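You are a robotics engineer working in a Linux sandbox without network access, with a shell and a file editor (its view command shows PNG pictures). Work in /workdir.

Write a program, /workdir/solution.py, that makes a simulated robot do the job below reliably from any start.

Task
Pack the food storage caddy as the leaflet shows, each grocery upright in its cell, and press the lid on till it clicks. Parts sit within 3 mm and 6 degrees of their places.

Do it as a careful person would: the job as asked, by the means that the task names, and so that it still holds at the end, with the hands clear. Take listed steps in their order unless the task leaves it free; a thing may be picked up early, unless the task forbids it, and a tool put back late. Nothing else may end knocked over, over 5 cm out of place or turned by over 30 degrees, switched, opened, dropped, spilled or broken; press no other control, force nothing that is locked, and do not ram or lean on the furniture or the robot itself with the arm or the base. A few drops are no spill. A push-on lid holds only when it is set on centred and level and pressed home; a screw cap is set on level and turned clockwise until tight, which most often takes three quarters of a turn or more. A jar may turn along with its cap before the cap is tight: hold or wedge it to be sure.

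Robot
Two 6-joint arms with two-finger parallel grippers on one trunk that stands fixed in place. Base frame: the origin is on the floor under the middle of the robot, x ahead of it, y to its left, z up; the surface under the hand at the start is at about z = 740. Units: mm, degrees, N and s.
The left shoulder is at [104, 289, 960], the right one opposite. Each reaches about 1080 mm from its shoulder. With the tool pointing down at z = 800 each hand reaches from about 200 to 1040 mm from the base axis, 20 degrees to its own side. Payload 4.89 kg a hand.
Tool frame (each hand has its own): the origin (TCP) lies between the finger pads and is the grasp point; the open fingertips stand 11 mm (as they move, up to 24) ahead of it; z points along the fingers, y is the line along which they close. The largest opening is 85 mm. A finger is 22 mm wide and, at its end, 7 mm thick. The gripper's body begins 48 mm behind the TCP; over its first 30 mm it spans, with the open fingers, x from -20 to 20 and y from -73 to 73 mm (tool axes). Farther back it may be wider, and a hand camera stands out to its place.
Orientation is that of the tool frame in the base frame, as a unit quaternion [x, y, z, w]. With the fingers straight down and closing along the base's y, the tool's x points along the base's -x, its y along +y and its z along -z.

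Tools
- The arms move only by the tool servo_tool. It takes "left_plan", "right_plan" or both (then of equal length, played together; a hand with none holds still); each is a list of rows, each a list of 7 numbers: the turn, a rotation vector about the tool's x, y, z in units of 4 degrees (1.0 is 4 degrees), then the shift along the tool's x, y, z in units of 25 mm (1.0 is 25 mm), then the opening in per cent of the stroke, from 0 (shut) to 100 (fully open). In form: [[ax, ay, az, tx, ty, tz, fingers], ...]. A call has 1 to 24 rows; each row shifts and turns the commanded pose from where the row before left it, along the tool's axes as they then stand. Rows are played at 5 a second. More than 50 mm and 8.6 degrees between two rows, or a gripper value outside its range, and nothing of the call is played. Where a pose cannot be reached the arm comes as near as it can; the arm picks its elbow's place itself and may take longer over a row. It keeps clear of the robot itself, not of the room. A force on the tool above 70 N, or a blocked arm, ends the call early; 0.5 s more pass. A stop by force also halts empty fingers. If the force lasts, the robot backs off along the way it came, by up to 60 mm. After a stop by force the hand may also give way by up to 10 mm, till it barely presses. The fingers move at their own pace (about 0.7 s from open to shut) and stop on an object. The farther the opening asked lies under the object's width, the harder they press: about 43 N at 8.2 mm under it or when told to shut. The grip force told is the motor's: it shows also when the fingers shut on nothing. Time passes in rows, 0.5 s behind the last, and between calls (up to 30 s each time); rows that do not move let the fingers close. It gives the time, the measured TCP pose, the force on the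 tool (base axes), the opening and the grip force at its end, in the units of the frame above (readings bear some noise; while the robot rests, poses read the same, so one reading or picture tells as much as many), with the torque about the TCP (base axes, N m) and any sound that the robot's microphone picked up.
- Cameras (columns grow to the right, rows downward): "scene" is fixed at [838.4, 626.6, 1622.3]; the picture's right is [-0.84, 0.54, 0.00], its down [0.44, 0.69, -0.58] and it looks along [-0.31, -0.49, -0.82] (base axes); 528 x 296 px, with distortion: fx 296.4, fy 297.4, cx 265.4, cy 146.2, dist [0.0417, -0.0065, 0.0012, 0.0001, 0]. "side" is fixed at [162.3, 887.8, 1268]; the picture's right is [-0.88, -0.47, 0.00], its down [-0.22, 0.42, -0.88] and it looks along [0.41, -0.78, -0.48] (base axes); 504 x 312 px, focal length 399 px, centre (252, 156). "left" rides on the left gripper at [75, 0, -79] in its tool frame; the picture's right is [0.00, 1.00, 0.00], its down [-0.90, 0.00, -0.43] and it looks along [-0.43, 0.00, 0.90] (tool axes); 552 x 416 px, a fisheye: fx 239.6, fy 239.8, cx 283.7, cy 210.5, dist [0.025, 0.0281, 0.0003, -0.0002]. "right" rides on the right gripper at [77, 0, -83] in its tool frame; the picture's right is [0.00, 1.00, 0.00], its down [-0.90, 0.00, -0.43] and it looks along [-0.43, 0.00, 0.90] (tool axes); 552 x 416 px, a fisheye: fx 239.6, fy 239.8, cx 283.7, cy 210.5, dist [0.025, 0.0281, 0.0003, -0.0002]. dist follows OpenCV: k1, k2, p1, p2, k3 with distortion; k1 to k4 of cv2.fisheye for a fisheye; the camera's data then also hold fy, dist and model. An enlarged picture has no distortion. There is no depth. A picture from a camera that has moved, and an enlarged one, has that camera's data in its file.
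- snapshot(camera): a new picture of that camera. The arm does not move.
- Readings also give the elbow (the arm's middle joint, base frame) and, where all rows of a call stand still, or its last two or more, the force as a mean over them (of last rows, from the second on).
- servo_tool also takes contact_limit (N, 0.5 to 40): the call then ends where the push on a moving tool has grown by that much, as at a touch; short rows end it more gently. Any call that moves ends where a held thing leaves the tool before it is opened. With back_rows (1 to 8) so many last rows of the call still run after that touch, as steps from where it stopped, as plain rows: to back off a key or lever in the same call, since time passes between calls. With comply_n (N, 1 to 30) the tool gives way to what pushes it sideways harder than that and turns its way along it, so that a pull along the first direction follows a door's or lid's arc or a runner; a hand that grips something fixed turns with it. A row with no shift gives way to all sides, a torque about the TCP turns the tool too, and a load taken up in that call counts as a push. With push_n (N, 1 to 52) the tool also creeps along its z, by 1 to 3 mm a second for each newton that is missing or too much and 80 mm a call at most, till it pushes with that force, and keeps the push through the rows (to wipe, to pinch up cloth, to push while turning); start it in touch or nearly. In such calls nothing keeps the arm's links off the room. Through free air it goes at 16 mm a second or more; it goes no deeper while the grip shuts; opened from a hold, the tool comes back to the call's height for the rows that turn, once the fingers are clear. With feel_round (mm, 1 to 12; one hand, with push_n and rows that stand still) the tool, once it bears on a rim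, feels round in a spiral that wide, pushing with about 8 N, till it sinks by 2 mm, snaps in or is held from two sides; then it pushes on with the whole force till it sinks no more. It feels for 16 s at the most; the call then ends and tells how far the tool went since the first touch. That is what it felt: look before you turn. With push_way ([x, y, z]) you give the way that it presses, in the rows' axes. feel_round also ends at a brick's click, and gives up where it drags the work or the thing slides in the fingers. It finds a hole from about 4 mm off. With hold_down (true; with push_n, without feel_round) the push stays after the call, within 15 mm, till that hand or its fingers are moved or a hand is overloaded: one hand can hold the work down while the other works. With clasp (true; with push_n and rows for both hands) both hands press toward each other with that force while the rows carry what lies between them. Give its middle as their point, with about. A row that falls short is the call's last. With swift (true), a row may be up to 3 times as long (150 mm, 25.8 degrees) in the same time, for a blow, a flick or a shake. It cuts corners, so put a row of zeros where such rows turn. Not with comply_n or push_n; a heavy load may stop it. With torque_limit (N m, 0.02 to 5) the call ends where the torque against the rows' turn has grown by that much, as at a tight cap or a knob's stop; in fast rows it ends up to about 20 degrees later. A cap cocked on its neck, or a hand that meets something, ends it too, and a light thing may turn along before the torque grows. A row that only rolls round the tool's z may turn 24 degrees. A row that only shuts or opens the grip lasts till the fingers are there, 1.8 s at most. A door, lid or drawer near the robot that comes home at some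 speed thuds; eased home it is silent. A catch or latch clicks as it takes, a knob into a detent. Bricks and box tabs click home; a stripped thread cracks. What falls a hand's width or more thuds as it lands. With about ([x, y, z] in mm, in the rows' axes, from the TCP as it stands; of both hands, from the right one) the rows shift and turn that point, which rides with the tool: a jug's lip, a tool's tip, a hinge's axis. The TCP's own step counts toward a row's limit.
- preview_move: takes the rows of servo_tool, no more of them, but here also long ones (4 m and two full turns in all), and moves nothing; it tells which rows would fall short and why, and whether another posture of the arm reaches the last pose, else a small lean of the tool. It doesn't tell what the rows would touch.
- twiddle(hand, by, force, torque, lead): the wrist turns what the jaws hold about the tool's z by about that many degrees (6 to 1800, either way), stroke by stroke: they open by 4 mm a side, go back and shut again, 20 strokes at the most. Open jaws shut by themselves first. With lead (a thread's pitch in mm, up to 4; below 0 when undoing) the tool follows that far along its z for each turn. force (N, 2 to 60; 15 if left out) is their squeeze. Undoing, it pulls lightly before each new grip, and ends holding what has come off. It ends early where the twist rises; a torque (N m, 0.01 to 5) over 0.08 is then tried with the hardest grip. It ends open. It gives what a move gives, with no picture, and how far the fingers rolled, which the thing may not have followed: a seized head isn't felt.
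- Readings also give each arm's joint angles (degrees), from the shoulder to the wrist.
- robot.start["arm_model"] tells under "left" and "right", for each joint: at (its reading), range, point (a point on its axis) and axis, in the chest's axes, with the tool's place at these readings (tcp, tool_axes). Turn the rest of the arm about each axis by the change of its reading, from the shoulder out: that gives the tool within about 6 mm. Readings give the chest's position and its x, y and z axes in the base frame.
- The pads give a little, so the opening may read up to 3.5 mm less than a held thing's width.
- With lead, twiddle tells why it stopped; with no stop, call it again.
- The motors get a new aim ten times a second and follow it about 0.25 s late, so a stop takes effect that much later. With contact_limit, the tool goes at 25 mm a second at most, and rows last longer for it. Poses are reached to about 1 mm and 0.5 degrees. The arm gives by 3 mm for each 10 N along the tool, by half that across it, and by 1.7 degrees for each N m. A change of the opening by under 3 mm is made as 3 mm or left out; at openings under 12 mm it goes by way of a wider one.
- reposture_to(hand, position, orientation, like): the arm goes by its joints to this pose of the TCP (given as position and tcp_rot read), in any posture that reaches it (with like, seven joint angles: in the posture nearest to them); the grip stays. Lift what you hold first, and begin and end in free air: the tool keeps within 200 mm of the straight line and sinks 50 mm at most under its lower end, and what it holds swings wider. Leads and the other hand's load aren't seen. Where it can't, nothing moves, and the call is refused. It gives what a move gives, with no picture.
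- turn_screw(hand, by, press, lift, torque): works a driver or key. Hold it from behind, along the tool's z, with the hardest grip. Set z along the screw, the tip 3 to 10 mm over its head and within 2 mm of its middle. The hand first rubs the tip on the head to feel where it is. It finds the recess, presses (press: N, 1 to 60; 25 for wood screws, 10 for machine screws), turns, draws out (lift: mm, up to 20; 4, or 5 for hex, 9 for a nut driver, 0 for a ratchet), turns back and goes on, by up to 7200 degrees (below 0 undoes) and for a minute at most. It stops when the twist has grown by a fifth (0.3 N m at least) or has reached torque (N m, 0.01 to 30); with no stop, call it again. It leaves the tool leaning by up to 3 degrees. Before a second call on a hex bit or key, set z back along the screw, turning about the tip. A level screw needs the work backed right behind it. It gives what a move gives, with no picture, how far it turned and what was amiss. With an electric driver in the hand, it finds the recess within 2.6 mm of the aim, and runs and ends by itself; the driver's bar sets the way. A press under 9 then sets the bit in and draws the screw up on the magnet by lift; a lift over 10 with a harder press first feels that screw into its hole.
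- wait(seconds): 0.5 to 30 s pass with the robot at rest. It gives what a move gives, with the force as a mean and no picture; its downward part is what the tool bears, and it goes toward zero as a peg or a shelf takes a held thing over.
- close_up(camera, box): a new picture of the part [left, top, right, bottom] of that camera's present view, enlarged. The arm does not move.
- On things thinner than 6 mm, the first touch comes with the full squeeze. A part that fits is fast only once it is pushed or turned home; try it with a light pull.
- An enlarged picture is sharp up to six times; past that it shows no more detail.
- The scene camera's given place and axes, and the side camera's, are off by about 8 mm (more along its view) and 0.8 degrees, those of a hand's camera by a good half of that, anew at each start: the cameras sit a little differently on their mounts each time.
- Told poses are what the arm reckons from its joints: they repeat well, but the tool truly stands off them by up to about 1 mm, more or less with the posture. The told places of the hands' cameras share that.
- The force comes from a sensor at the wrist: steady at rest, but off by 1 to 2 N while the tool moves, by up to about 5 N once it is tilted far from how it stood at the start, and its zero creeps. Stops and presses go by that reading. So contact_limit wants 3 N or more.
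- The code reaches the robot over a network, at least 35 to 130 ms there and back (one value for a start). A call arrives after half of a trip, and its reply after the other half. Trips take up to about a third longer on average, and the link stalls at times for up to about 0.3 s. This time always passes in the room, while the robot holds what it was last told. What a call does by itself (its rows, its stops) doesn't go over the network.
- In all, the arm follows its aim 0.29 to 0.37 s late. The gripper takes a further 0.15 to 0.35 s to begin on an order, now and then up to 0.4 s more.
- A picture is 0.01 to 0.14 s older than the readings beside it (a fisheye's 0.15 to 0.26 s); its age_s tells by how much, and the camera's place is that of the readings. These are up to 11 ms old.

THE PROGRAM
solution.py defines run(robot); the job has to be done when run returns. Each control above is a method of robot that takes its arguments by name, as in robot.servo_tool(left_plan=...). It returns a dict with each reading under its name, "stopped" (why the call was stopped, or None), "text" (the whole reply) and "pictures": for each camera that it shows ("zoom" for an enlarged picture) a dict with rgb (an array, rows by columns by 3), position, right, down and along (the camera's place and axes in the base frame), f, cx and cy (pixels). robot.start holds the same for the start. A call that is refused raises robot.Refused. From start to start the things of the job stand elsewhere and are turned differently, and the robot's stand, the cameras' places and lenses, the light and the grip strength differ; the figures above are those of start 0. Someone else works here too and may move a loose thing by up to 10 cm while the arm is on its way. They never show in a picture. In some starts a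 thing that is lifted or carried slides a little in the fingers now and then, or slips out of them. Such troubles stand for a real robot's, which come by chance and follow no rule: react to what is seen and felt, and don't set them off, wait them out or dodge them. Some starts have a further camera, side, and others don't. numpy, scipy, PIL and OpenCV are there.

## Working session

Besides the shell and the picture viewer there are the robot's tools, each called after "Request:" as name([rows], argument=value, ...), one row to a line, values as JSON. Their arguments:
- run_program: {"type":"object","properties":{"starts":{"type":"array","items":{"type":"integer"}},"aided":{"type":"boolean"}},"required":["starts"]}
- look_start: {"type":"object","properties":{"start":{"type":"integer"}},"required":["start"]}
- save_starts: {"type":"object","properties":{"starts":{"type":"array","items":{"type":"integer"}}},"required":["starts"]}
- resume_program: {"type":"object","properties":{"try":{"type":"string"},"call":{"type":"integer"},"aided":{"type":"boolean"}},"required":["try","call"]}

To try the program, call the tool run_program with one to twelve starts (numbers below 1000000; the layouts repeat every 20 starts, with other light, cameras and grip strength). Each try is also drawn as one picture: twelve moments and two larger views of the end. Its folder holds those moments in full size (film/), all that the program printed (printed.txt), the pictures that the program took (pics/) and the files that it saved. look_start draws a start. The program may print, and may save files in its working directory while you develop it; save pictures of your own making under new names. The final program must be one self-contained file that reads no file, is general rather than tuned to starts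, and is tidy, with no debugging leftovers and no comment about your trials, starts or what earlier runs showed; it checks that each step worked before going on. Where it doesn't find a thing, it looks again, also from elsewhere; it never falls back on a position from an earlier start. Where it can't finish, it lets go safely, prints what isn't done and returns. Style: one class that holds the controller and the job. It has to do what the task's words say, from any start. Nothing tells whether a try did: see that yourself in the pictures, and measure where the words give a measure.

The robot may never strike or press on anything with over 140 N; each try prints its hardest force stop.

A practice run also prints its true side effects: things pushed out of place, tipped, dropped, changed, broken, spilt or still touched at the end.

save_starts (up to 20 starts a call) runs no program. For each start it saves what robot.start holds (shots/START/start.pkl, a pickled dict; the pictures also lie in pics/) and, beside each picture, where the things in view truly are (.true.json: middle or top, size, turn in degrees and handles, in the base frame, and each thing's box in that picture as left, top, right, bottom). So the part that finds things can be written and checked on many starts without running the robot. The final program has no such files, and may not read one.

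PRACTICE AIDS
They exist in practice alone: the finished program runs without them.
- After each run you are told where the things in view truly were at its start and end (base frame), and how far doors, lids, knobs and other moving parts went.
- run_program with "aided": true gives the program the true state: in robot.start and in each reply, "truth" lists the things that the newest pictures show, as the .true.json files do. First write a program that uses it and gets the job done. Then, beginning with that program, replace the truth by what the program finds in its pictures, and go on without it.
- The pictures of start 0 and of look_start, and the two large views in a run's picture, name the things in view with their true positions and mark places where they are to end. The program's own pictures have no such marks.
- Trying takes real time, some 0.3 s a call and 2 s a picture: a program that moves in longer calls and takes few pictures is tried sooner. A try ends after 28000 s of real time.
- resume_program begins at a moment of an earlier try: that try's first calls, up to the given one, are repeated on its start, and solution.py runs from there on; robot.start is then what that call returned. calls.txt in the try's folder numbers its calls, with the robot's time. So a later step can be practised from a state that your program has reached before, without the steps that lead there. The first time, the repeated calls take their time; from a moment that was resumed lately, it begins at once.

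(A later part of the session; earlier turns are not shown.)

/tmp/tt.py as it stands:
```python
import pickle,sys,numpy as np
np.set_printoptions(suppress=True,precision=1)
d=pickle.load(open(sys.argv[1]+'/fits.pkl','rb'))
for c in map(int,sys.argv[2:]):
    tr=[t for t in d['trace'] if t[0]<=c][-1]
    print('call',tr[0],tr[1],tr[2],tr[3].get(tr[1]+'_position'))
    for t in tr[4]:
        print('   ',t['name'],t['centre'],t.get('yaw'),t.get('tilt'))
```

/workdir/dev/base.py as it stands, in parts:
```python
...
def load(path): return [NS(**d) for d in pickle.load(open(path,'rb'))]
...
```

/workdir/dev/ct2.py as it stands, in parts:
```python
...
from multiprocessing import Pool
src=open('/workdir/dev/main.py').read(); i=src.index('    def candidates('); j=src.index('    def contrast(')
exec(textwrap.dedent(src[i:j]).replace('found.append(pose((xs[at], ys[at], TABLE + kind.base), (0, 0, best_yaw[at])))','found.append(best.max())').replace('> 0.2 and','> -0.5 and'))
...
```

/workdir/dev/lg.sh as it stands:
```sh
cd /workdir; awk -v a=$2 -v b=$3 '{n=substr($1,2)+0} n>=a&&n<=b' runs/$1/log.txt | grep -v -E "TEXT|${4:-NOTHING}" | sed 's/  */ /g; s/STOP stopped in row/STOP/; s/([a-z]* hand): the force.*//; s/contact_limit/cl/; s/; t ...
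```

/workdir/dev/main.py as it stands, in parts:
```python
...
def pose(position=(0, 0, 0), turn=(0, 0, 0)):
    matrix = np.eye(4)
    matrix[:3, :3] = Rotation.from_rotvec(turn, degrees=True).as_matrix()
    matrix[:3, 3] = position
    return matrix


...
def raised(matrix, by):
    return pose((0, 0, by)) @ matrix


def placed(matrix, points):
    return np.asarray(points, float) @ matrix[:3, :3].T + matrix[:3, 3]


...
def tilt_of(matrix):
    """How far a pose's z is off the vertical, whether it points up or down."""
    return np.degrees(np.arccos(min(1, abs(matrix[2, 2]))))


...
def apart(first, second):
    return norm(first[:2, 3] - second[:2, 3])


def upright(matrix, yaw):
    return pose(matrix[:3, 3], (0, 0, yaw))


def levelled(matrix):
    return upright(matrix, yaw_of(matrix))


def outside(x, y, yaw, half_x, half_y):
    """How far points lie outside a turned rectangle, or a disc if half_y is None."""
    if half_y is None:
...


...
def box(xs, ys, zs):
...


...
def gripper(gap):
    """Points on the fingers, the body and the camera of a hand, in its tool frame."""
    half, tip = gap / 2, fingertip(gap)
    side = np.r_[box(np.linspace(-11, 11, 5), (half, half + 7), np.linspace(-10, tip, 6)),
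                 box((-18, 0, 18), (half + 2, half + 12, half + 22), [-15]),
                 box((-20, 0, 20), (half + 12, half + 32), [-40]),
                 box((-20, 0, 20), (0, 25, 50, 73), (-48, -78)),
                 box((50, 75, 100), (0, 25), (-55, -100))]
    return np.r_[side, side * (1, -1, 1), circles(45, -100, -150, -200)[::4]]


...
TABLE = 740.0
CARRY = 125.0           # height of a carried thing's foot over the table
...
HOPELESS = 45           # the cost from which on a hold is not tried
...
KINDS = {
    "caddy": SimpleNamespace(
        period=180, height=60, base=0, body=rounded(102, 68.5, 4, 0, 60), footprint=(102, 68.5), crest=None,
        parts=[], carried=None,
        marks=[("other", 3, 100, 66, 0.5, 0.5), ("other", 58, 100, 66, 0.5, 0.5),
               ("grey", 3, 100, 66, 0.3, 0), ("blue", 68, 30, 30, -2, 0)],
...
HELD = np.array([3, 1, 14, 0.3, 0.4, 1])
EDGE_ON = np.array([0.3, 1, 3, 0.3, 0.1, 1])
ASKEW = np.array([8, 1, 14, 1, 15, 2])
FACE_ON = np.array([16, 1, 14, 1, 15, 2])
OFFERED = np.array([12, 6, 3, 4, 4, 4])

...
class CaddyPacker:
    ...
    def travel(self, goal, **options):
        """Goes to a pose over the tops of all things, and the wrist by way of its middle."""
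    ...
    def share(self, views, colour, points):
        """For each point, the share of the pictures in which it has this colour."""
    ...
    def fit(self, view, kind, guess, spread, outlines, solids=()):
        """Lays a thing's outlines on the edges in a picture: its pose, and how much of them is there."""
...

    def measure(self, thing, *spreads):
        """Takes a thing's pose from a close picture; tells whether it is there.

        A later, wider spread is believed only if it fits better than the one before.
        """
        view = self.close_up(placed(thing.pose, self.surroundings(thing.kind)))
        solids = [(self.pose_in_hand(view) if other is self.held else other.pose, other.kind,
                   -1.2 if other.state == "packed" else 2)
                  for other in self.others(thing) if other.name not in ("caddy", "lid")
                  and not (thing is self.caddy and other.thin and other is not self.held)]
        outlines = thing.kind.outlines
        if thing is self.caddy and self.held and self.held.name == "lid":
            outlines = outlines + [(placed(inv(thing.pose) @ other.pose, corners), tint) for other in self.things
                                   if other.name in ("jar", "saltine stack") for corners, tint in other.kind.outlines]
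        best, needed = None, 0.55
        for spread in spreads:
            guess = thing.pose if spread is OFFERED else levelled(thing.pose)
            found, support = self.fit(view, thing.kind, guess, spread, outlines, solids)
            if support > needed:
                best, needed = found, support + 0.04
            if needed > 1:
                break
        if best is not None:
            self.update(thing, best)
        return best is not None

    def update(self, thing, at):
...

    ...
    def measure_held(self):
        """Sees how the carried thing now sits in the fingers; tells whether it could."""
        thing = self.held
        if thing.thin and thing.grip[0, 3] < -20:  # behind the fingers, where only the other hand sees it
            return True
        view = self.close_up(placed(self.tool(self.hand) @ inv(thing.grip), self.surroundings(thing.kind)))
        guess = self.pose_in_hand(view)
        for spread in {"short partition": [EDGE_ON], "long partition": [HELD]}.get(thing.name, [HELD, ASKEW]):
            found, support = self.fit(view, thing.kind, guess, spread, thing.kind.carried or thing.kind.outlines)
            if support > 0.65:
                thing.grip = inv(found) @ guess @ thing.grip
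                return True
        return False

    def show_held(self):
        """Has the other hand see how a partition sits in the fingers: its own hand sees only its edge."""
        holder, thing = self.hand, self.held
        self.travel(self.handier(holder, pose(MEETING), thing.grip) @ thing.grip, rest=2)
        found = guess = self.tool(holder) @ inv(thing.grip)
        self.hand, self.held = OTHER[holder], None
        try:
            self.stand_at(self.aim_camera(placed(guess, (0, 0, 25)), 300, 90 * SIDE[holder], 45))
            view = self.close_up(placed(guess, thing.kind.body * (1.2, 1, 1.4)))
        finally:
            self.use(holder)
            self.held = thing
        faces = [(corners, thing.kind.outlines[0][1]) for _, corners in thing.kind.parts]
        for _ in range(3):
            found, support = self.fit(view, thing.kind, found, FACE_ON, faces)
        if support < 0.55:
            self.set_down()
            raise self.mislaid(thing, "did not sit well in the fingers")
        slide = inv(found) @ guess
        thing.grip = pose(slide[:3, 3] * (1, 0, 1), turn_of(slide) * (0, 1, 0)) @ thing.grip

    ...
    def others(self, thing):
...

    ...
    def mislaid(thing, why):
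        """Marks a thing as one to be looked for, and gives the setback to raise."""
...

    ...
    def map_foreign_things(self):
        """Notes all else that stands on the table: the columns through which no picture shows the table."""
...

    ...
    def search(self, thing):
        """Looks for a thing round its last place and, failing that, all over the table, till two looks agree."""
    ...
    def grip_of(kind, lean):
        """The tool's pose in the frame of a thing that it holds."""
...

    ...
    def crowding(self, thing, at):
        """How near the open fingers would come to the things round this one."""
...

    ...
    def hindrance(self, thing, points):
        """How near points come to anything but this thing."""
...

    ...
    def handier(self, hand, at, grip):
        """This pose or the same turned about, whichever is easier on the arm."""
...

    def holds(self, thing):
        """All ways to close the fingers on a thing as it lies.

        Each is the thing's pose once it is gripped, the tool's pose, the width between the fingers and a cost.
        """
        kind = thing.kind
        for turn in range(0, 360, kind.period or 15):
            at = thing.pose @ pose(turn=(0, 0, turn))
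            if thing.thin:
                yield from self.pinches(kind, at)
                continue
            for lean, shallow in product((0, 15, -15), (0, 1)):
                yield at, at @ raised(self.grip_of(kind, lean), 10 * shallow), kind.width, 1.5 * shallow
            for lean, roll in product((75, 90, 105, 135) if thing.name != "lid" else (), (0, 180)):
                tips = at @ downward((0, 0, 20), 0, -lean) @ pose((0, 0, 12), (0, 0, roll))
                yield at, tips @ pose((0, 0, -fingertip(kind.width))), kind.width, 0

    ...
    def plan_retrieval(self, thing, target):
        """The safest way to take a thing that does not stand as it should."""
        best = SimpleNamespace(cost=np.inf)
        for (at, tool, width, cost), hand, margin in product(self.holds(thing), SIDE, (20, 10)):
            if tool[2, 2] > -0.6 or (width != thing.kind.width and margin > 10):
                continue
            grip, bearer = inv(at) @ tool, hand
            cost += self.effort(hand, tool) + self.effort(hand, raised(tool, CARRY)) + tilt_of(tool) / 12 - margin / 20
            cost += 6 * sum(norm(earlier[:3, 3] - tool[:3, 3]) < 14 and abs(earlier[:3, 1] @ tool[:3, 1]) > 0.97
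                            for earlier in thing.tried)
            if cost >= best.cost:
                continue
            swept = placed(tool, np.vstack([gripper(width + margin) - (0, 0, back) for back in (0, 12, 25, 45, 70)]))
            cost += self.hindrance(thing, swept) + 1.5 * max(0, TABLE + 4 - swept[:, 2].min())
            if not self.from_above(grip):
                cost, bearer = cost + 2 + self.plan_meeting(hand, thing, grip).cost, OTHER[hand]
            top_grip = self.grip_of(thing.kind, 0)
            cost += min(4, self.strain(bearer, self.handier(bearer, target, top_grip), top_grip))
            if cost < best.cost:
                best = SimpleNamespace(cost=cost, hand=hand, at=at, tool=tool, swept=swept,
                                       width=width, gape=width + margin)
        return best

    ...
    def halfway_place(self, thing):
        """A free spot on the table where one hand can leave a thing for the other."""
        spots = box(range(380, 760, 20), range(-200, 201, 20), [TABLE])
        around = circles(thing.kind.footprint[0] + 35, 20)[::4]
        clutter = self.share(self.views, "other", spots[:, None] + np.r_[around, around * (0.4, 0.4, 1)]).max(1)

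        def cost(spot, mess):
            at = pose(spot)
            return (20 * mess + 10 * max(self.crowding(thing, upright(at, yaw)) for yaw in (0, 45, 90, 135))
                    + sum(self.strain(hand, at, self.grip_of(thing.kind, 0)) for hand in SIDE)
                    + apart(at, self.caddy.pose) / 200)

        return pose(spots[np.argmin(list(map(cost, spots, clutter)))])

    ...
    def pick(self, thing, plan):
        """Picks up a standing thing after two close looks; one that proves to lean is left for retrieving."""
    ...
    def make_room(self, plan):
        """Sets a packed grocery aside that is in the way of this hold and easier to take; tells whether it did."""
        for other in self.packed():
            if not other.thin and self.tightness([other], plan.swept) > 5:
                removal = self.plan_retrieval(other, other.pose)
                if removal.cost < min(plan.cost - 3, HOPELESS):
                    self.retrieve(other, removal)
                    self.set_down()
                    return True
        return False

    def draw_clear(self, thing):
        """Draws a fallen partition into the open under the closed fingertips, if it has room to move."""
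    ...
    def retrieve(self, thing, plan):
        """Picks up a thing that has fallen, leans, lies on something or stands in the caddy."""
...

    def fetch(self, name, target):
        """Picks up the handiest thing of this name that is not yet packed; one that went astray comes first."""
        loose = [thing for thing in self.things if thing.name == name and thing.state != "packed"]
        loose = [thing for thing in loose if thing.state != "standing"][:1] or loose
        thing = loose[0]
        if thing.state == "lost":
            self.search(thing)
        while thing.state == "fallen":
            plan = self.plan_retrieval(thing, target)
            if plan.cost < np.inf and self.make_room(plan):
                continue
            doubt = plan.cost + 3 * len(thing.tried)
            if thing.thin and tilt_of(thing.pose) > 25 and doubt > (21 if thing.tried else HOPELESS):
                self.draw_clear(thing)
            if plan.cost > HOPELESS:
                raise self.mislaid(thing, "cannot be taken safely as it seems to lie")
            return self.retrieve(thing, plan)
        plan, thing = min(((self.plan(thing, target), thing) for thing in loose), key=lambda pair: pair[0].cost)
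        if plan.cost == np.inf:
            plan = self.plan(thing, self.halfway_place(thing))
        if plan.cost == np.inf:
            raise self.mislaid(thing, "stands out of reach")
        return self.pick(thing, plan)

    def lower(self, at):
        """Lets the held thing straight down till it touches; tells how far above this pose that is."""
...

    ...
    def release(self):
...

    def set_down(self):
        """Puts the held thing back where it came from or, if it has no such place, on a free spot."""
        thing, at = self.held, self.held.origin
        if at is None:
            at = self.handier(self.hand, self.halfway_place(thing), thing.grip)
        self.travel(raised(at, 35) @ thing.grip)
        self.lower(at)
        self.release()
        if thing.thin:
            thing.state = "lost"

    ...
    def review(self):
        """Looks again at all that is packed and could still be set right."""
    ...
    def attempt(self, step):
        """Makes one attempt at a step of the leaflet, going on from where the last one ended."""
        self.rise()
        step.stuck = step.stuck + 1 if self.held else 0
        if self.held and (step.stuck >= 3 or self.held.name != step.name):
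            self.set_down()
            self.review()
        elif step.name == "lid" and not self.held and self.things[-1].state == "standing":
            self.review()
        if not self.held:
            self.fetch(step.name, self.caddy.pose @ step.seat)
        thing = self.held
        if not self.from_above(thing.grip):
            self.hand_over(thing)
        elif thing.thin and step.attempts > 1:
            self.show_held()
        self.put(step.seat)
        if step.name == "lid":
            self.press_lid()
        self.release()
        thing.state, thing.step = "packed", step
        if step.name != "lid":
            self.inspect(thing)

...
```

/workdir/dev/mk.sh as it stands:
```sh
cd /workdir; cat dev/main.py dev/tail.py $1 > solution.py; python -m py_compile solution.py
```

```bash
cd /workdir && cat > /tmp/p.py <<'E'
s=open('dev/main.py').read()
def rep(a,b):
    global s
    assert s.count(a)==1,(s.count(a),a)
    s=s.replace(a,b)
rep("""np.linspace(-10, tip, 6)),
""","""np.linspace(-10, tip, 6)),
                 box((-7, 7), [half + 13], np.linspace(-10, tip - 7, 4)),
""")
rep("""ASKEW = np.array([8, 1, 14, 1, 15, 2])
FACE_ON = np.array([16, 1, 14, 1, 15, 2])
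""","""ASKEW = np.array([16, 1, 14, 1, 15, 2])
""")
rep("found, FACE_ON, faces","found, ASKEW, faces")
rep('''    def measure(self, thing, *spreads):
        """Takes a thing's pose from a close picture; tells whether it is there.

        A later, wider spread is believed only if it fits better than the one before.
        """
''','''    def best_fit(self, view, kind, guess, spreads, outlines, needed, solids=()):
        """The pose that fits well enough, if any; a later, wider spread is believed only if it fits better."""
        best = None
        for spread in spreads:
            found, support = self.fit(view, kind, guess, spread, outlines, solids)
            if support > needed:
                best, needed = found, support + 0.04
            if needed > 1:
                break
        return best

    def measure(self, thing, *spreads):
        """Takes a thing's pose from a close picture; tells whether it is there."""
''')
rep('''        best, needed = None, 0.55
        for spread in spreads:
            guess = thing.pose if spread is OFFERED else levelled(thing.pose)
            found, support = self.fit(view, thing.kind, guess, spread, outlines, solids)
            if support > needed:
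                best, needed = found, support + 0.04
            if needed > 1:
                break
        if best is not None:
            self.update(thing, best)
        return best is not None
''','''        guess = thing.pose if spreads[0] is OFFERED else levelled(thing.pose)
        found = self.best_fit(view, thing.kind, guess, spreads, outlines, 0.55, solids)
        if found is not None:
            self.update(thing, found)
        return found is not None
''')
rep('''        for spread in {"short partition": [EDGE_ON], "long partition": [HELD]}.get(thing.name, [HELD, ASKEW]):
            found, support = self.fit(view, thing.kind, guess, spread, thing.kind.carried or thing.kind.outlines)
            if support > 0.65:
                thing.grip = inv(found) @ guess @ thing.grip
                return True
        return False
''','''        spreads = {"short partition": [EDGE_ON], "long partition": [HELD]}.get(thing.name, [HELD, ASKEW])
        found = self.best_fit(view, thing.kind, guess, spreads, thing.kind.carried or thing.kind.outlines, 0.65)
        if found is not None:
            thing.grip = inv(found) @ guess @ thing.grip
        return found is not None
''')
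rep('''                yield at, at @ raised(self.grip_of(kind, lean), 10 * shallow), kind.width, 1.5 * shallow
''','''                yield at, at @ raised(self.grip_of(kind, lean), (kind.depth - 11) * shallow), kind.width, 1.5 * shallow
''')
rep('''            swept = placed(tool, np.vstack([gripper(width + margin) - (0, 0, back) for back in (0, 12, 25, 45, 70)]))
''','''            coming = [gripper(width + margin) - (0, 0, back) for back in (0, 12, 25, 45, 70)]
            swept = placed(tool, np.vstack([*coming, gripper(width + margin / 2), gripper(width + 2)]))
''')
rep('''        clutter = self.share(self.views, "other", spots[:, None] + np.r_[around, around * (0.4, 0.4, 1)]).max(1)

        def cost(spot, mess):
            at = pose(spot)
            return (20 * mess + 10 * max(self.crowding(thing, upright(at, yaw)) for yaw in (0, 45, 90, 135))
''','''        clutter = self.share(self.views, "other", spots[:, None] + np.r_[around, around * (0.4, 0.4, 1)]).max(1)
        beneath = box(range(-120, 121, 15), range(-90, 91, 15), [2])
        beneath = beneath[outside(*beneath.T[:2], 0, *thing.kind.footprint) < 15]

        def cost(spot, mess):
            at = pose(spot)
            return (20 * mess + 10 * self.hindrance(thing, spot + beneath)
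                    + 10 * max(self.crowding(thing, upright(at, yaw)) for yaw in (0, 45, 90, 135))
''')
rep('''                    self.retrieve(other, removal)
                    self.set_down()
                    return True
''','''                    if not self.make_room(removal):
                        self.retrieve(other, removal)
                        self.set_down()
                    return True
''')
a=s.index("    def fetch(self, name, target):"); b=s.index("        plan, thing = min(((self.plan(thing, target), thing)")
s=s[:a]+'''    def salvage(self, thing, target):
        """Picks up a thing that does not stand as it should, making room for the fingers first."""
        plan = self.plan_retrieval(thing, target)
        while plan.cost < np.inf and self.make_room(plan):
            plan = self.plan_retrieval(thing, target)
        doubt = plan.cost + 3 * len(thing.tried)
        if thing.thin and tilt_of(thing.pose) > 25 and doubt > (21 if thing.tried else HOPELESS):
            self.draw_clear(thing)
        if plan.cost > HOPELESS:
            raise self.mislaid(thing, "cannot be taken safely as it seems to lie")
        self.retrieve(thing, plan)

    def fetch(self, name, target):
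        """Picks up the handiest thing of this name that is not yet packed; one that has fallen comes first.

        The lid is only taken up for good once all that it will cover has been looked at again.
        """
        loose = [thing for thing in self.things if thing.name == name and thing.state != "packed"]
        for thing in loose:
            if thing.state == "lost":
                self.search(thing)
        fallen = [thing for thing in loose if thing.state == "fallen"]
        if fallen:
            self.salvage(min(fallen, key=lambda thing: apart(thing.pose, target)), target)
            if name != "lid":
                return
            self.set_down()
        if name == "lid":
            self.review()
'''+s[b:]
rep("        return self.pick(thing, plan)\n","        self.pick(thing, plan)\n")
rep('''        """Puts the held thing back where it came from or, if it has no such place, on a free spot."""
        thing, at = self.held, self.held.origin
        if at is None:
            at = self.handier(self.hand, self.halfway_place(thing), thing.grip)
        self.travel(raised(at, 35) @ thing.grip)
        self.lower(at)
        self.release()
''','''        """Puts the held thing back where it came from or, if there is no such place for it, on a free spot."""
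        thing, at = self.held, self.held.origin
        for _ in range(3):
            if at is None:
                at = self.handier(self.hand, self.halfway_place(thing), thing.grip)
            self.travel(raised(at, TABLE + CARRY - min(at[2, 3], TABLE + 30)) @ thing.grip)
            if self.lower(at) < 25:
                break
            at, self.foreign = None, KDTree(np.r_[self.foreign.data, placed(at, thing.kind.body)])
        self.release()
''')
rep('''            self.review()
        elif step.name == "lid" and not self.held and self.things[-1].state == "standing":
            self.review()
''','''            self.review()
''')
open('dev/main.py','w').write(s)
E
python /tmp/p.py && python -m py_compile dev/main.py && awk 'length>120{print FILENAME": "FNR}' dev/main.py; cat dev/x_res.py; grep -n "SETBACK\|SLIP" runs/033_start7[1456]/log.txt | cut -c1-170 | sed 's/runs.033_start//; s/.log.txt:[0-9]*:/ /' | head -70
```

```text
def resumed(robot, run, index, hand):
    D = pickle.load(open('/workdir/runs/%s/fits.pkl' % run, 'rb')); l = D['located'][index]
    first = pickle.load(open('/workdir/shots/5/start.pkl', 'rb'))
    class R:
        start = first; Refused = robot.Refused
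        def __getattr__(w, n): return getattr(robot, n)
    s = Dev(R()); s.reading = robot.start if 'left_position' in robot.start else robot.wait(seconds=0.5)
    s.aim = {h: s.tool(h) for h in SIDE}; s.hand = hand; s.mount, s.bracket, s.table_colour = D['mount'], D['bracket'], D['table']
    s.views = [SimpleNamespace(held=None, **v) for v in D['views']]; s.lens = {v.hand: v for v in s.views}
    mk = lambda name, at, state='standing': SimpleNamespace(name=name, kind=KINDS[name], pose=at, thin='partition' in name, state=state, step=None, origin=None, tried=[])
    s.things = [mk(n, at) for n, at in l['known']]; s.things.insert(1, mk(l['name'], l['at'], 'fallen')); s.caddy = s.things[0]
    s.rack = SimpleNamespace(kind=RACK, pose=l['rack']); s.map_foreign_things(); s.calls = 60
    return s
CASES = {'024_start51': (1, 'left'), '024_start53': (1, 'left'), '024_start54': (1, 'left'), '020_start37': (1, 'left')}
def run(robot):
    import re
    def gap(run):
        T = pickle.load(open('/workdir/runs/%s/fits.pkl' % run, 'rb')); v = T['located'][CASES[run][0]]['views'][-1]
        return norm(v['told'][:3, 3] - robot.start['pictures'][v['hand']]['position']) if v['hand'] in robot.start['pictures'] else 1e9, v['hand']
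    name = FORCE; s = resumed(robot, name, CASES[name][0], gap(name)[1]); s.most = 9
    thing = s.things[1]; inside = [t for t in s.things[2:] if t.name != 'lid' and s.in_caddy(t.pose[:3, 3])]
    for t in inside:
        t.state = 'packed'; t.step = min(s.steps, key=lambda st: apart(s.caddy.pose @ st.seat, t.pose) + 99 * (st.name != t.name)); t.grip = s.grip_of(t.kind, 0)
    s.steps_left()[0].attempts = 1
    try:
        while thing.state != 'packed': s.pack(s.steps_left()[0])
    except Exception: s.note(traceback.format_exc()); print(traceback.format_exc()[-100:])
    s.save()

FORCE = '020_start37'
71 [123] SLIP short partition
71 [125] SETBACK the short partition slipped out of the fingers
71 [229] SLIP saltine stack
71 [231] SETBACK the saltine stack slipped out of the fingers
71 [441] SETBACK the saltine stack does not sit in its place
71 [449] SETBACK the saltine stack slipped out of the fingers
71 [499] SETBACK (made room)
71 [515] SETBACK the left hand did not get through (stopped in row 9 (left hand): the force on the tool changed by as much as was asked)
71 [525] SETBACK the left hand did not get through (stopped in row 1 (left hand): the force on the tool passed its limit at 86 N (the readings a
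71 [534] SETBACK the saltine stack does not sit well in the fingers
74 [93] SLIP short partition
74 [95] SETBACK the short partition slipped out of the fingers
74 [129] SETBACK the short partition could not be got at
74 [158] SETBACK (draw)
74 [165] SETBACK the short partition had to be drawn clear
74 [279] SLIP saltine stack
74 [281] SETBACK the saltine stack slipped out of the fingers
74 [353] SLIP saltine stack
74 [355] SETBACK the saltine stack slipped out of the fingers
74 [441] SLIP can
74 [443] SETBACK the can slipped out of the fingers
74 [631] SLIP lid
74 [633] SETBACK the lid slipped out of the fingers
75 [91] SLIP short partition
75 [93] SETBACK the short partition slipped out of the fingers
75 [125] SETBACK the short partition could not be got at
75 [154] SETBACK (draw)
75 [160] SETBACK the short partition had to be drawn clear
75 [216] SETBACK the short partition is left for the other hand
75 [296] SLIP short partition
75 [298] SETBACK the short partition slipped out of the fingers
75 [399] SLIP offset saltine stack [-7. -7.  0.]
75 [439] SLIP can
75 [441] SETBACK the can slipped out of the fingers
75 [481] SETBACK (made room)
75 [495] SETBACK (made room)
75 [522] SETBACK the can could not be passed to the other hand
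76 [61] SLIP long partition
76 [63] SETBACK the long partition slipped out of the fingers
76 [68] SETBACK the long partition leans
76 [112] SLIP short partition
76 [114] SETBACK the short partition slipped out of the fingers
76 [152] SETBACK the short partition was not caught by the fingers
76 [192] SETBACK the short partition was not caught by the fingers
76 [223] SETBACK (draw)
76 [229] SETBACK the short partition had to be drawn clear
76 [309] SLIP short partition
76 [311] SETBACK the short partition slipped out of the fingers
76 [414] SETBACK the can slipped out of the fingers
76 [451] SETBACK the can slipped out of the fingers
76 [550] SLIP jar
76 [552] SETBACK the jar slipped out of the fingers
76 [597] SETBACK the left hand did not get through (stopped in row 13 (left hand): the force on the tool changed by as much as was asked)
76 [606] SETBACK the left hand did not get through (stopped in row 13 (left hand): the force on the tool changed by as much as was asked)
76 [615] SETBACK the left hand did not get through (stopped in row 13 (left hand): the force on the tool changed by as much as was asked)
76 [741] SLIP lid
76 [743] SETBACK the lid slipped out of the fingers
```

```bash
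cd /workdir && python - <<'E'
s=open('dev/main.py').read()
a="raised(at, TABLE + CARRY - min(at[2, 3], TABLE + 30))"
assert a in s
open('dev/main.py','w').write(s.replace(a,"raised(at, CARRY)"))
E
sh dev/lg.sh 033_start71 436 450 | cut -c1-170; echo; sh dev/lg.sh 033_start75 495 525 | cut -c1-170
```

```text
[436] FIT 111 saltine stack sup 0.81 d [-0.5 -0.2 -0.3] [ 0. -0. 0.6] at [ 501.8 -177. 745.6] true-est(tool) [ 0.1 -0.9 1.6] yaw 0.2 tilt 0
[436] FIT 112 saltine stack sup 0.83 d [-0.5 -0.2 -0.5] [-0. -0.1 0.9] at [ 501.8 -177. 745.5] true-est(tool) [ 0.2 -0.9 1.5] yaw -0.1 tilt 0
[436] RESULT saltine stack [-0.47 -0.18 -0.34] [ 0.01 -0. 0.55]
[437] mv r [ 496.7 -177.9 910. ] yaw -7.1 e [ 0.8 -0.4 1. ] [-0.2 -0.4 0.2] F [0.0, 1.2, -1.1] w 85.1 0.0 t 652.2 
[438] mv r [ 567.3 -186.9 910. ] yaw -7.8 e [ 0.2 -0.6 0.8] [-0.3 -0.1 0.1] F [0.7, -0.8, -1.0] w 85.1 0.1 t 653.4 
[439] mv r [ 567.3 -186.9 876.8] yaw -7.8 {'opening': 85.3} e [ 0.5 -0.3 0.5] [-0. -0.3 0.1] F [-0.1, 0.6, -0.4] w 85.1 0.1 t 655.1 
[440] FIT 113 caddy sup 0.89 d [ 0.3 -0.1 -0.1] [-0. 0. -0.] at [ 534.6 -181.4 741.8] true-est(tool) [ 0.6 -0.7 1.8] yaw -0.2 tilt 0
[440] FIT 114 caddy sup 0.89 d [ 0.3 -0.1 -0.1] [-0. 0. -0.] at [ 534.6 -181.4 741.8] true-est(tool) [ 0.6 -0.7 1.8] yaw -0.2 tilt 0
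[441] FIT 115 saltine stack sup 0.85 d [-0.8 -2.9 -0.5] [ 0. -0. -1.6] at [ 569.1 -183.1 745.3] true-est(tool) [ 1. -1. 1.3] yaw -2.6 tilt 0
[441] FIT 116 saltine stack sup 0.99 d [-0.4 -2.9 -0.2] [-0. 0.2 -4. ] at [ 568.6 -183.1 745.6] true-est(tool) [ 0.3 -1. 1.6] yaw -0.2 tilt 0
[441] RESULT saltine stack [-0.39 -2.9 -0.18] [-0.04 0.2 -3.97]
[441] SETBACK the saltine stack does not sit in its place
[442] mv r [ 567.3 -186.9 910. ] yaw -7.8 e [ 0.4 -0.8 0.5] [-0. -0.3 0.2] F [-0.2, 0.5, -1.5] w 85.1 0.0 t 657.4 
[442] RETRIEVE saltine stack cost 4.3 left tilt 0 roll -62 grip [-0. 0. 93.] [ 0. -0. -1.] gape 58.5 skew 0 tight 3.2
[443] mv r [ 450. -560. 1100.] yaw -0.0 {'opening': 85.3} e [ 2.7 -0.9 2. ] [-0.3 -0.5 0.3] F [-0.1, 0.2, -1.2] w 85.1 0.0 t 660.5 
[444] mv r [ 450. -560. 1100.] yaw -0.0 {'opening': 85.3} e [-0.3 0.4 -0.5] [ 0.1 0.1 -0.2] F [-0.3, 0.5, -1.0] w 85.1 0.1 t 661.4 
[445] mv l [ 568. -183. 908.6] yaw -101.8 {'cl': 8} e [ 0.5 0.3 -1.6] [ 0. -0.3 -0.1] F [0.1, -0.3, 0.1] w 58.9 0.1 t 693.5 
[446] mv l [ 568.3 -183.1 844.6] yaw -101.8 {'cl': 5} e [ 0.3 -0. -1.8] [ 0. -0.3 -0.1] F [-0.4, 0.2, 0.7] w 58.9 0.0 t 697.3 
[447] mv l [ 568.3 -183.1 838.6] yaw -101.8 {'cl': 4} e [ 0.2 0.2 -1.5] [ 0. -0.3 -0.2] F [0.3, 0.3, 0.1] w 58.9 0.1 t 699.0 
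[448] mv l [ 568.3 -183.1 838.6] yaw -101.8 {'opening': 39.5} e [ 0.2 0.2 -1.6] [ 0. -0.3 -0.2] F [0.8, -0.2, 0.4] w 48.8 22.0 t 700.8 
[449] LOST [ 568.18 -183.05 863.56] [ 568. -182.9 864.6] stopped in row 6 (left hand): the held thing left the tool
[449] SETBACK the saltine stack slipped out of the fingers
[450] mv l [ 568. -182.9 910. ] yaw -101.8 e [-0. -0.1 -0.3] [-0.2 0. -0.2] F [0.0, -0.9, 0.3] w 40.0 0.0 t 703.5 
[450] SEARCH saltine stack [ 568.21 -183.45 771.65]

[495] mv l [459.4 -79.1 871.9] yaw -0.2 e [0.1 0.2 0.3] [-0.2 0.5 0. ] F [1.2, 0.5, -0.2] w 58.8 0.0 t 907.4 
[495] SETBACK (made room)
[495] RETRIEVE can cost 16.5 right tilt 39 roll -18 grip [ 8. -0. 22.] [-0.97 -0. -0.26] gape 72 skew 0 tight 10.6
[496] mv l [459.4 -79.1 910. ] yaw -0.2 e [-0.5 0.2 0.1] [-0.2 0.5 0. ] F [0.3, 0.6, -0.7] w 58.8 0.0 t 908.9 
[497] mv l [ 450. 560. 1100.] yaw -0.0 {'opening': 85.3} e [-1.2 0.6 0. ] [0.2 0.1 0.2] F [-0.3, -0.6, 0.5] w 85.2 0.1 t 912.6 
[498] mv r [784. 60.7 910. ] yaw 9.3 e [ 1.8 -1. 2.4] [ 0.3 0.1 -0.2] F [-1.0, 1.0, 0.5] w 72.4 0.0 t 917.7 
[499] mv r [784. 60.7 910. ] yaw 9.3 e [ 1. 0. -0.5] [ 0.3 0.1 -0.2] F [-0.5, 0.6, 0.6] w 72.4 0.2 t 919.5 
[500] mv r [784. 60.7 857.8] yaw 9.3 {'cl': 8} e [ 1.6 0.2 -0.3] [-0.1 -0.1 0. ] F [-0.4, 0.5, 1.2] w 72.4 0.0 t 922.6 
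[501] MOVED tomato paste can [821. 77. 787.] yaw 114.0 tilt 0 nearest before 5 tool at [782.5 60.8 857. ]
[501] mv r [821.7 74.9 808. ] yaw 9.3 {'cl': 5} e [ 1.6 -0.1 0.2] [-0.1 -0.1 0. ] F [-1.2, -0.1, 0.8] w 72.4 0.1 t 926.6 
[502] mv r [825.2 76.3 803.4] yaw 9.3 {'cl': 4} e [ 1.2 0.6 -0.8] [-0.1 -0.2 0. ] F [-1.0, 0.7, 0.9] w 72.4 0.3 t 928.5 
[503] MOVED storage caddy [758. 112. 780.] yaw -170.0 tilt 8 nearest before 14 tool at [823.7 76.6 803.3]
[503] MOVED tomato paste can [824. 81. 791.] yaw 113.0 tilt 8 nearest before 6 tool at [823.7 76.6 803.3]
[503] mv r [825.2 76.3 803.4] yaw 9.3 {'opening': 43} e [ 1.3 0.3 -1. ] [ 0.5 -0.2 -0. ] F [-0.8, 0.2, 3.3] w 54.7 22.7 t 934.8 
[504] MOVED storage caddy [743. 105. 797.] yaw -169.0 tilt 9 nearest before 24 tool at [823.5 76.3 803.4]
[504] mv r [810.5 70.7 822.8] yaw 9.3 {'cl': 25} e [1.8 0. 1.1] [ 0.1 -0.2 -0. ] F [-0.3, 0.8, -3.4] w 54.7 22.8 t 936.9 
[505] MOVED storage caddy [743. 105. 922.] yaw -169.0 tilt 8 nearest before 125 tool at [809.7 70.9 820.8]
[505] mv r [810.5 70.7 947.8] yaw 9.3 e [ 1.4 -0.2 1.5] [ 0.1 -0.2 -0. ] F [-0.6, 0.5, -3.5] w 54.7 22.7 t 939.0 
[505] HANDOVER
[506] MOVED storage caddy [439. -80. 967.] yaw -88.0 tilt 1 nearest before 359 tool at [810.3 70.8 945.8]
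[506] mv r [480. -19.2 998.5] yaw 90.0 e [1.4 1.2 0.8] [ 0.2 -0.3 -0.1] F [0.0, 0.5, -3.0] w 54.7 23.1 t 942.4 
[507] MOVED tomato paste can [477. -18. 984.] yaw -167.0 tilt 1 nearest before 366 tool at [ 451.5 560.4 1099.8]
[507] mv l [ 478.6 83.6 1119.7] yaw -90.1 {'opening': 70} e [ 0.8 2. -0.1] [ 0.1 0. -0.3] F [-1.7, 1.1, 0.1] w 70.4 0.0 t 945.9 
[508] mv l [ 478.7 50.4 1075.9] yaw -90.1 {'opening': 70} e [ 0.8 1.4 -0.2] [ 0.2 -0.1 -0.3] F [-1.6, 1.7, 0.3] w 70.4 0.2 t 947.4 
[509] FIT 52 can sup 0.35 d [ 9.4 -1.5 0.8] [-0.4 1.2 -0.1] at [477.3 -33.7 980.7] true-est(tool) [11.5 -0.6 30.9] yaw -0.0 tilt 1
[510] mv l [ 478.7 44.3 1067.9] yaw -90.1 {'opening': 76} e [ 0.9 1.2 -0.2] [ 0.2 -0.1 -0.3] F [-0.8, 1.6, 0.4] w 76.3 0.0 t 949.5 
[511] mv l [ 478.7 23.2 1040.1] yaw -90.1 {'cl': 6} e [ 1. 1.2 -0.2] [ 0.2 -0.1 -0.3] F [-1.4, 1.0, 0.5] w 76.3 0.0 t 951.8 
[512] mv l [ 478.7 23.2 1040.1] yaw -90.1 {'opening': 43} e [ 1.1 1.3 -0.1] [ 0.2 -0.1 -0.3] F [-1.3, 0.9, 0.5] w 43.2 0.1 t 953.7 
[513] mv l [ 478.7 23.2 1040.1] yaw -90.1 {'opening': 72} e [ 1.1 1.3 -0.1] [ 0.2 -0.1 -0.3] F [-1.4, 1.0, 0.3] w 72.4 0.0 t 955.6 
[514] mv l [ 478.7 47.4 1071.9] yaw -90.1 e [1.2 1.8 0. ] [ 0.2 -0.1 -0.3] F [-0.6, 0.1, -0.2] w 72.4 0.0 t 956.9 
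[515] mv l [ 478.6 83.6 1119.7] yaw -90.1 e [ 0.7 2.6 -0.4] [ 0.2 -0.1 -0.3] F [-1.2, 0.7, -0.6] w 72.4 0.1 t 958.0 
[516] mv l [ 450. 560. 1100.] yaw -0.0 {'opening': 85.3} e [-0.1 -0.3 -0.7] [-0. -0.2 -0.1] F [0.0, 0.7, 0.0] w 85.2 0.0 t 961.1 
[517] MOVED storage caddy [756. 110. 884.] yaw -169.0 tilt 8 nearest before 40 tool at [478.9 -19.7 997.2]
[517] mv r [825.2 76.3 910. ] yaw 9.3 e [2.2 0.3 0.9] [ 0.1 -0.1 -0.1] F [-0.7, 0.1, -2.8] w 54.4 22.7 t 964.0 
[518] MOVED storage caddy [756. 110. 813.] yaw -169.0 tilt 8 nearest before 21 tool at [824. 76.7 908. ]
[518] mv r [825.2 76.3 838.4] yaw 9.3 e [1.8 0.3 0.6] [-0.1 -0.2 -0.2] F [-0.8, 0.9, -2.8] w 54.4 22.8 t 965.2 
[519] mv r [825.2 76.3 806.4] yaw 9.3 {'cl': 5} e [0.8 0.5 0.5] [ 0. -0. -0.2] F [-1.0, 0.9, -2.6] w 54.4 23.5 t 967.5 
[520] mv r [825.2 76.3 797.4] yaw 9.3 {'cl': 4} e [-3. 1.4 -5.1] [ 0.4 0.3 -0.6] F [-0.4, 1.2, 0.5] w 54.4 22.6 t 969.5 STOP 7 
[520] short 0.020577859890750005
[521] MOVED storage caddy [758. 109. 770.] yaw -171.0 tilt 0 nearest before 10 tool at [824.4 76.6 803.4]
[521] mv r [824.4 76.6 803.4] yaw 9.5 {'opening': 62} e [ 0.1 -0.1 -0.1] [-0.6 -0.3 0.4] F [-0.8, 1.2, 0.8] w 62.1 0.4 t 971.6 
[522] mv r [824.4 76.6 852.4] yaw 9.5 e [ 0.8 -1.4 -0.1] [-0.4 -0.3 0.5] F [-0.5, 0.6, -0.1] w 62.1 0.1 t 973.1 
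[522] SETBACK the can could not be passed to the other hand
[523] mv r [824.4 76.6 910. ] yaw 9.5 e [ 0.6 -1.3 -0.4] [-0.4 -0.3 0.5] F [-0.6, 0.8, 0.8] w 62.1 0.1 t 974.4 
[523] plan saltine stack [679.34 -20.53] -> [769.58 146.5 ] cost 1.05 left take 0 lean 0
[523] plan saltine stack [460.06 -79.27] -> [769.58 146.5 ] cost 1.05 left take -0 lean 0
[524] mv r [ 450. -560. 1100.] yaw -0.0 {'opening': 85.3} e [ 3.2 -2. 8.7] [-0.9 -0.3 0.1] F [-1.3, 0.4, 1.0] w 84.8 0.0 t 978.6 
[525] mv r [ 450. -560. 1100.] yaw -0.0 {'opening': 85.3} e [-0.4 -0.9 -0.1] [0.1 0.3 0.1] F [-0.7, -0.1, 0.5] w 84.8 0.1 t 979.6 
```

```bash
cd /workdir && awk '{n=substr($1,2)+0} n>=436&&n<=496' runs/033_start75/log.txt | grep -E "LOCATE|RETRIEVE|SETBACK|MOVED|SLIP|SEARCHED|LOST" | sed 's/  */ /g' | cut -c1-170; python /tmp/tt.py runs/033_start75 467 496 | grep -v "mailer\|leaflet"
```

```text
[439] SLIP can
[440] MOVED saltine stack [760. 88. 787.] yaw 87.0 tilt 0 nearest before 13 tool at [ 717. -202.5 946.4]
[441] LOST [832.47 138.76 946.78] [832.2 138.4 946.8] None 43.2 None
[441] SETBACK the can slipped out of the fingers
[442] MOVED tomato paste can [844. 78. 814.] yaw 108.0 tilt 40 nearest before 270 tool at [832.2 138.4 946.8]
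[455] LOCATE 10 can 0.36 [844. 78. 815.] tilt 39 err [-0. 0. -1.] true tilt 40
[469] LOCATE 11 can 0.37 [844. 77. 815.] tilt 38 err [-0. 1. -1.] true tilt 40
[469] SEARCHED can fallen [844. 77. 815.] tilt 38 err [-0. 1. -1.] true tilt 40
[469] RETRIEVE can cost 19.8 right tilt 39 roll 142 grip [ 8. 0. 22.] [-0.97 0. -0.26] gape 72 skew 0 tight 10.9
[469] RETRIEVE saltine stack cost 2.4 left tilt 0 roll -83 grip [ 0. -0. 93.] [ 0. 0. -1.] gape 68.5 skew 0 tight 1.1
[478] MOVED saltine stack [677. -20. 786.] yaw 91.0 tilt 1 nearest before 136 tool at [679.7 -20.8 868.3]
[481] SETBACK (made room)
[481] RETRIEVE can cost 19.8 right tilt 39 roll 142 grip [ 8. 0. 22.] [-0.97 0. -0.26] gape 72 skew 0 tight 10.9
[481] RETRIEVE saltine stack cost 1.3 left tilt 0 roll 12 grip [ 0. -0. 83.] [ 0. -0. -1.] gape 68.5 skew 0 tight 1.6
[487] MOVED tomato paste can [842. 70. 813.] yaw 108.0 tilt 44 nearest before 8 tool at [773.4 85.6 825.8]
[488] MOVED long partition [767. 111. 803.] yaw -4.0 tilt 0 nearest before 24 tool at [773.5 85.5 826.4]
[488] MOVED short partition [734. 113. 802.] yaw -93.0 tilt 0 nearest before 22 tool at [773.5 85.5 826.4]
[488] MOVED short partition [800. 108. 802.] yaw -94.0 tilt 3 nearest before 23 tool at [773.5 85.5 826.4]
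[488] MOVED tomato paste can [846. 67. 819.] yaw 101.0 tilt 61 nearest before 8 tool at [773.5 85.5 826.4]
[489] MOVED long partition [766. 111. 929.] yaw -4.0 tilt 1 nearest before 126 tool at [773. 85.9 850.4]
[489] MOVED short partition [732. 113. 929.] yaw -94.0 tilt 1 nearest before 127 tool at [773. 85.9 850.4]
[489] MOVED short partition [800. 108. 928.] yaw -107.0 tilt 1 nearest before 68 tool at [773. 85.9 850.4]
[489] MOVED tomato paste can [819. 72. 787.] yaw 113.0 tilt 0 nearest before 35 tool at [773. 85.9 850.4]
[490] MOVED long partition [451. -54. 900.] yaw 0.0 tilt 1 nearest before 357 tool at [772.7 85.5 976.8]
[490] MOVED short partition [417. -54. 899.] yaw -90.0 tilt 1 nearest before 136 tool at [772.7 85.5 976.8]
[490] MOVED short partition [484. -54. 899.] yaw -103.0 tilt 1 nearest before 67 tool at [772.7 85.5 976.8]
[491] MOVED long partition [451. -54. 810.] yaw 0.0 tilt 1 nearest before 90 tool at [458.8 -79.1 947.5]
[491] MOVED short partition [417. -54. 809.] yaw -90.0 tilt 1 nearest before 82 tool at [458.8 -79.1 947.5]
[491] MOVED short partition [485. -54. 809.] yaw -102.0 tilt 1 nearest before 68 tool at [458.8 -79.1 947.5]
[492] MOVED long partition [451. -54. 778.] yaw 0.0 tilt 1 nearest before 32 tool at [459.2 -78.6 857.3]
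[492] MOVED short partition [417. -54. 777.] yaw -90.0 tilt 1 nearest before 32 tool at [459.2 -78.6 857.3]
[492] MOVED short partition [485. -54. 776.] yaw -102.0 tilt 1 nearest before 33 tool at [459.2 -78.6 857.3]
[495] SETBACK (made room)
[495] RETRIEVE can cost 16.5 right tilt 39 roll -18 grip [ 8. -0. 22.] [-0.97 -0. -0.26] gape 72 skew 0 tight 10.6
call 467 left None [763.2, 22.3, 1020.2]
    storage caddy [768.0, 115.0, 770.0] 178.0 0
    long partition [768.0, 115.0, 779.0] -2.0 0
    short partition [735.0, 117.0, 779.0] -92.0 0
    short partition [801.0, 114.0, 779.0] -92.0 1
    tomato paste can [844.0, 78.0, 814.0] 108.0 40
    tomato paste can [830.0, -190.0, 783.0] 14.0 0
    saltine stack [760.0, 88.0, 787.0] 87.0 0
    saltine stack [769.0, 147.0, 787.0] -3.0 0
    salsa jar [801.0, -44.0, 780.0] -95.0 0
    salsa jar [829.0, -303.0, 780.0] 107.0 0
    caddy lid [610.0, 315.0, 777.0] -165.0 0
call 496 left None [459.9, -78.9, 909.9]
    storage caddy [768.0, 111.0, 770.0] 177.0 0
    long partition [452.0, -54.0, 775.0] 0.0 0
    short partition [418.0, -54.0, 775.0] -90.0 0
    short partition [485.0, -54.0, 775.0] -102.0 0
    tomato paste can [819.0, 72.0, 787.0] 113.0 0
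    tomato paste can [830.0, -190.0, 783.0] 14.0 0
    saltine stack [447.0, -80.0, 783.0] 90.0 0
    saltine stack [677.0, -20.0, 783.0] 90.0 0
    salsa jar [801.0, -44.0, 780.0] -95.0 0
    salsa jar [829.0, -303.0, 780.0] 107.0 0
    caddy lid [610.0, 315.0, 777.0] -165.0 0
```

```bash
cd /workdir && python - <<'E'
s=open('dev/main.py').read()
def rep(a,b):
    global s
    assert s.count(a)==1,(s.count(a),a)
    s=s.replace(a,b)
rep("(kind.depth - 11) * shallow","(kind.depth - 12) * shallow")
rep("""        while plan.cost < np.inf and self.make_room(plan):
""","""        while plan.cost < np.inf and self.make_room(plan):
            if tilt_of(thing.pose) > 10:  # it may have rested on what was taken away
                self.search(thing)
""")
open('dev/main.py','w').write(s)
E
cat > /tmp/hp.py <<'E'
import sys,pickle,time,numpy as np
sys.path.insert(0,'dev')
import main as M
from types import SimpleNamespace as S
np.set_printoptions(suppress=True,precision=1,linewidth=200)
st=pickle.load(open('shots/0/start.pkl','rb'))
for r in sys.argv[1:]:
    p=M.CaddyPacker(S(start=st,Refused=Exception))
    d=pickle.load(open(r+'/fits.pkl','rb'))
    p.mount=d['mount'];p.bracket=d['bracket'];p.table_colour=d['table'];p.hand='left'
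    p.views=[S(held=None,**v) for v in d['views']]
    if not d['located']: continue
    for l in (d['located'][0],d['located'][-1]):
        mk=lambda name,at,state='standing':S(name=name,kind=M.KINDS[name],pose=at,thin='partition' in name,state=state,step=None,origin=None,tried=[])
        p.things=[mk(n,at) for n,at in l['known']]; p.things.insert(1,mk(l['name'],l['at'],'fallen')); p.caddy=p.things[0]
        p.rack=S(kind=M.RACK,pose=l['rack'])
        if l is d['located'][0]: p.map_foreign_things()
        out=[]
        for t in (p.things[1],[t for t in p.things if t.name=='lid'][0]):
            t0=time.time(); at=p.halfway_place(t)
            b=M.placed(at,t.kind.body); gap=min(M.outside(*M.placed(np.linalg.inv(o.pose),b).T[:2],0,*o.kind.footprint).min() for o in p.others(t)+[p.rack])
            out.append('%s %s gap %.0f foreign %.0f %.1fs'%(t.name,at[:2,3],gap,p.foreign.query(b)[0].min(),time.time()-t0))
        t0=time.time(); pl=p.plan_retrieval(p.things[1],p.caddy.pose)
        print(r[-7:],' | '.join(out),'| retr %.1f %.1fs'%(pl.cost,time.time()-t0),flush=True)
E
python /tmp/hp.py runs/033_start7[1-6]; grep -h RETRIEVE runs/033_start7[1-6]/log.txt | head -0; for i in 1 2 3 4 5 6; do grep -m1 RETRIEVE runs/033_start7$i/log.txt | cut -c1-60; done
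```

```text
start71 short partition [640.  20.] gap 32 foreign 186 0.8s | lid [540.  20.] gap 11 foreign 134 0.9s | retr 8.3 0.7s
start71 saltine stack [400. -20.] gap 47 foreign 76 0.8s | lid [440. 100.] gap 21 foreign 34 0.9s | retr 14.6 0.2s
start72 short partition [440. -80.] gap 114 foreign 76 0.8s | lid [460. -80.] gap 30 foreign 54 0.9s | retr 14.1 0.1s
start72 saltine stack [440.  40.] gap 71 foreign 117 0.8s | lid [460.  40.] gap 33 foreign 54 0.9s | retr 1.5 0.2s
start74 short partition [ 580. -200.] gap 41 foreign 146 0.8s | lid [440. 160.] gap -1 foreign 138 0.9s | retr 40.2 0.2s
start74 lid [520. 160.] gap 30 foreign 147 0.8s | lid [520. 160.] gap 30 foreign 147 0.6s | retr 3.3 0.0s
start75 short partition [ 460. -120.] gap 35 foreign 46 0.7s | lid [540. 200.] gap 30 foreign 84 0.8s | retr 23.8 0.1s
start75 can [680. -20.] gap 44 foreign 244 0.7s | lid [520.  60.] gap 40 foreign 64 0.8s | retr 19.6 0.5s
start76 short partition [400. 140.] gap 35 foreign 329 0.5s | lid [460. 200.] gap 4 foreign 198 0.8s | retr 9.4 0.2s
start76 lid [ 380. -200.] gap 20 foreign 88 0.8s | lid [ 380. -200.] gap 20 foreign 88 0.8s | retr 0.5 0.1s
[153]  RETRIEVE short partition cost 7.6 right tilt 40 roll 
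[154]  RETRIEVE short partition cost 13.6 left tilt 0 roll -
[337]  RETRIEVE can cost 3.6 right tilt 0 roll 103 grip [ 0.
[123]  RETRIEVE short partition cost 38.5 right tilt 13 roll
[121]  RETRIEVE short partition cost 23.8 left tilt 10 roll 
[69]  RETRIEVE long partition cost 0.3 left tilt 8 roll -95 
```

```bash
cd /workdir && cp dev/main.py dev/main_v11.py && sh dev/mk.sh dev/x_slip.py
```

```text
(no output)
```

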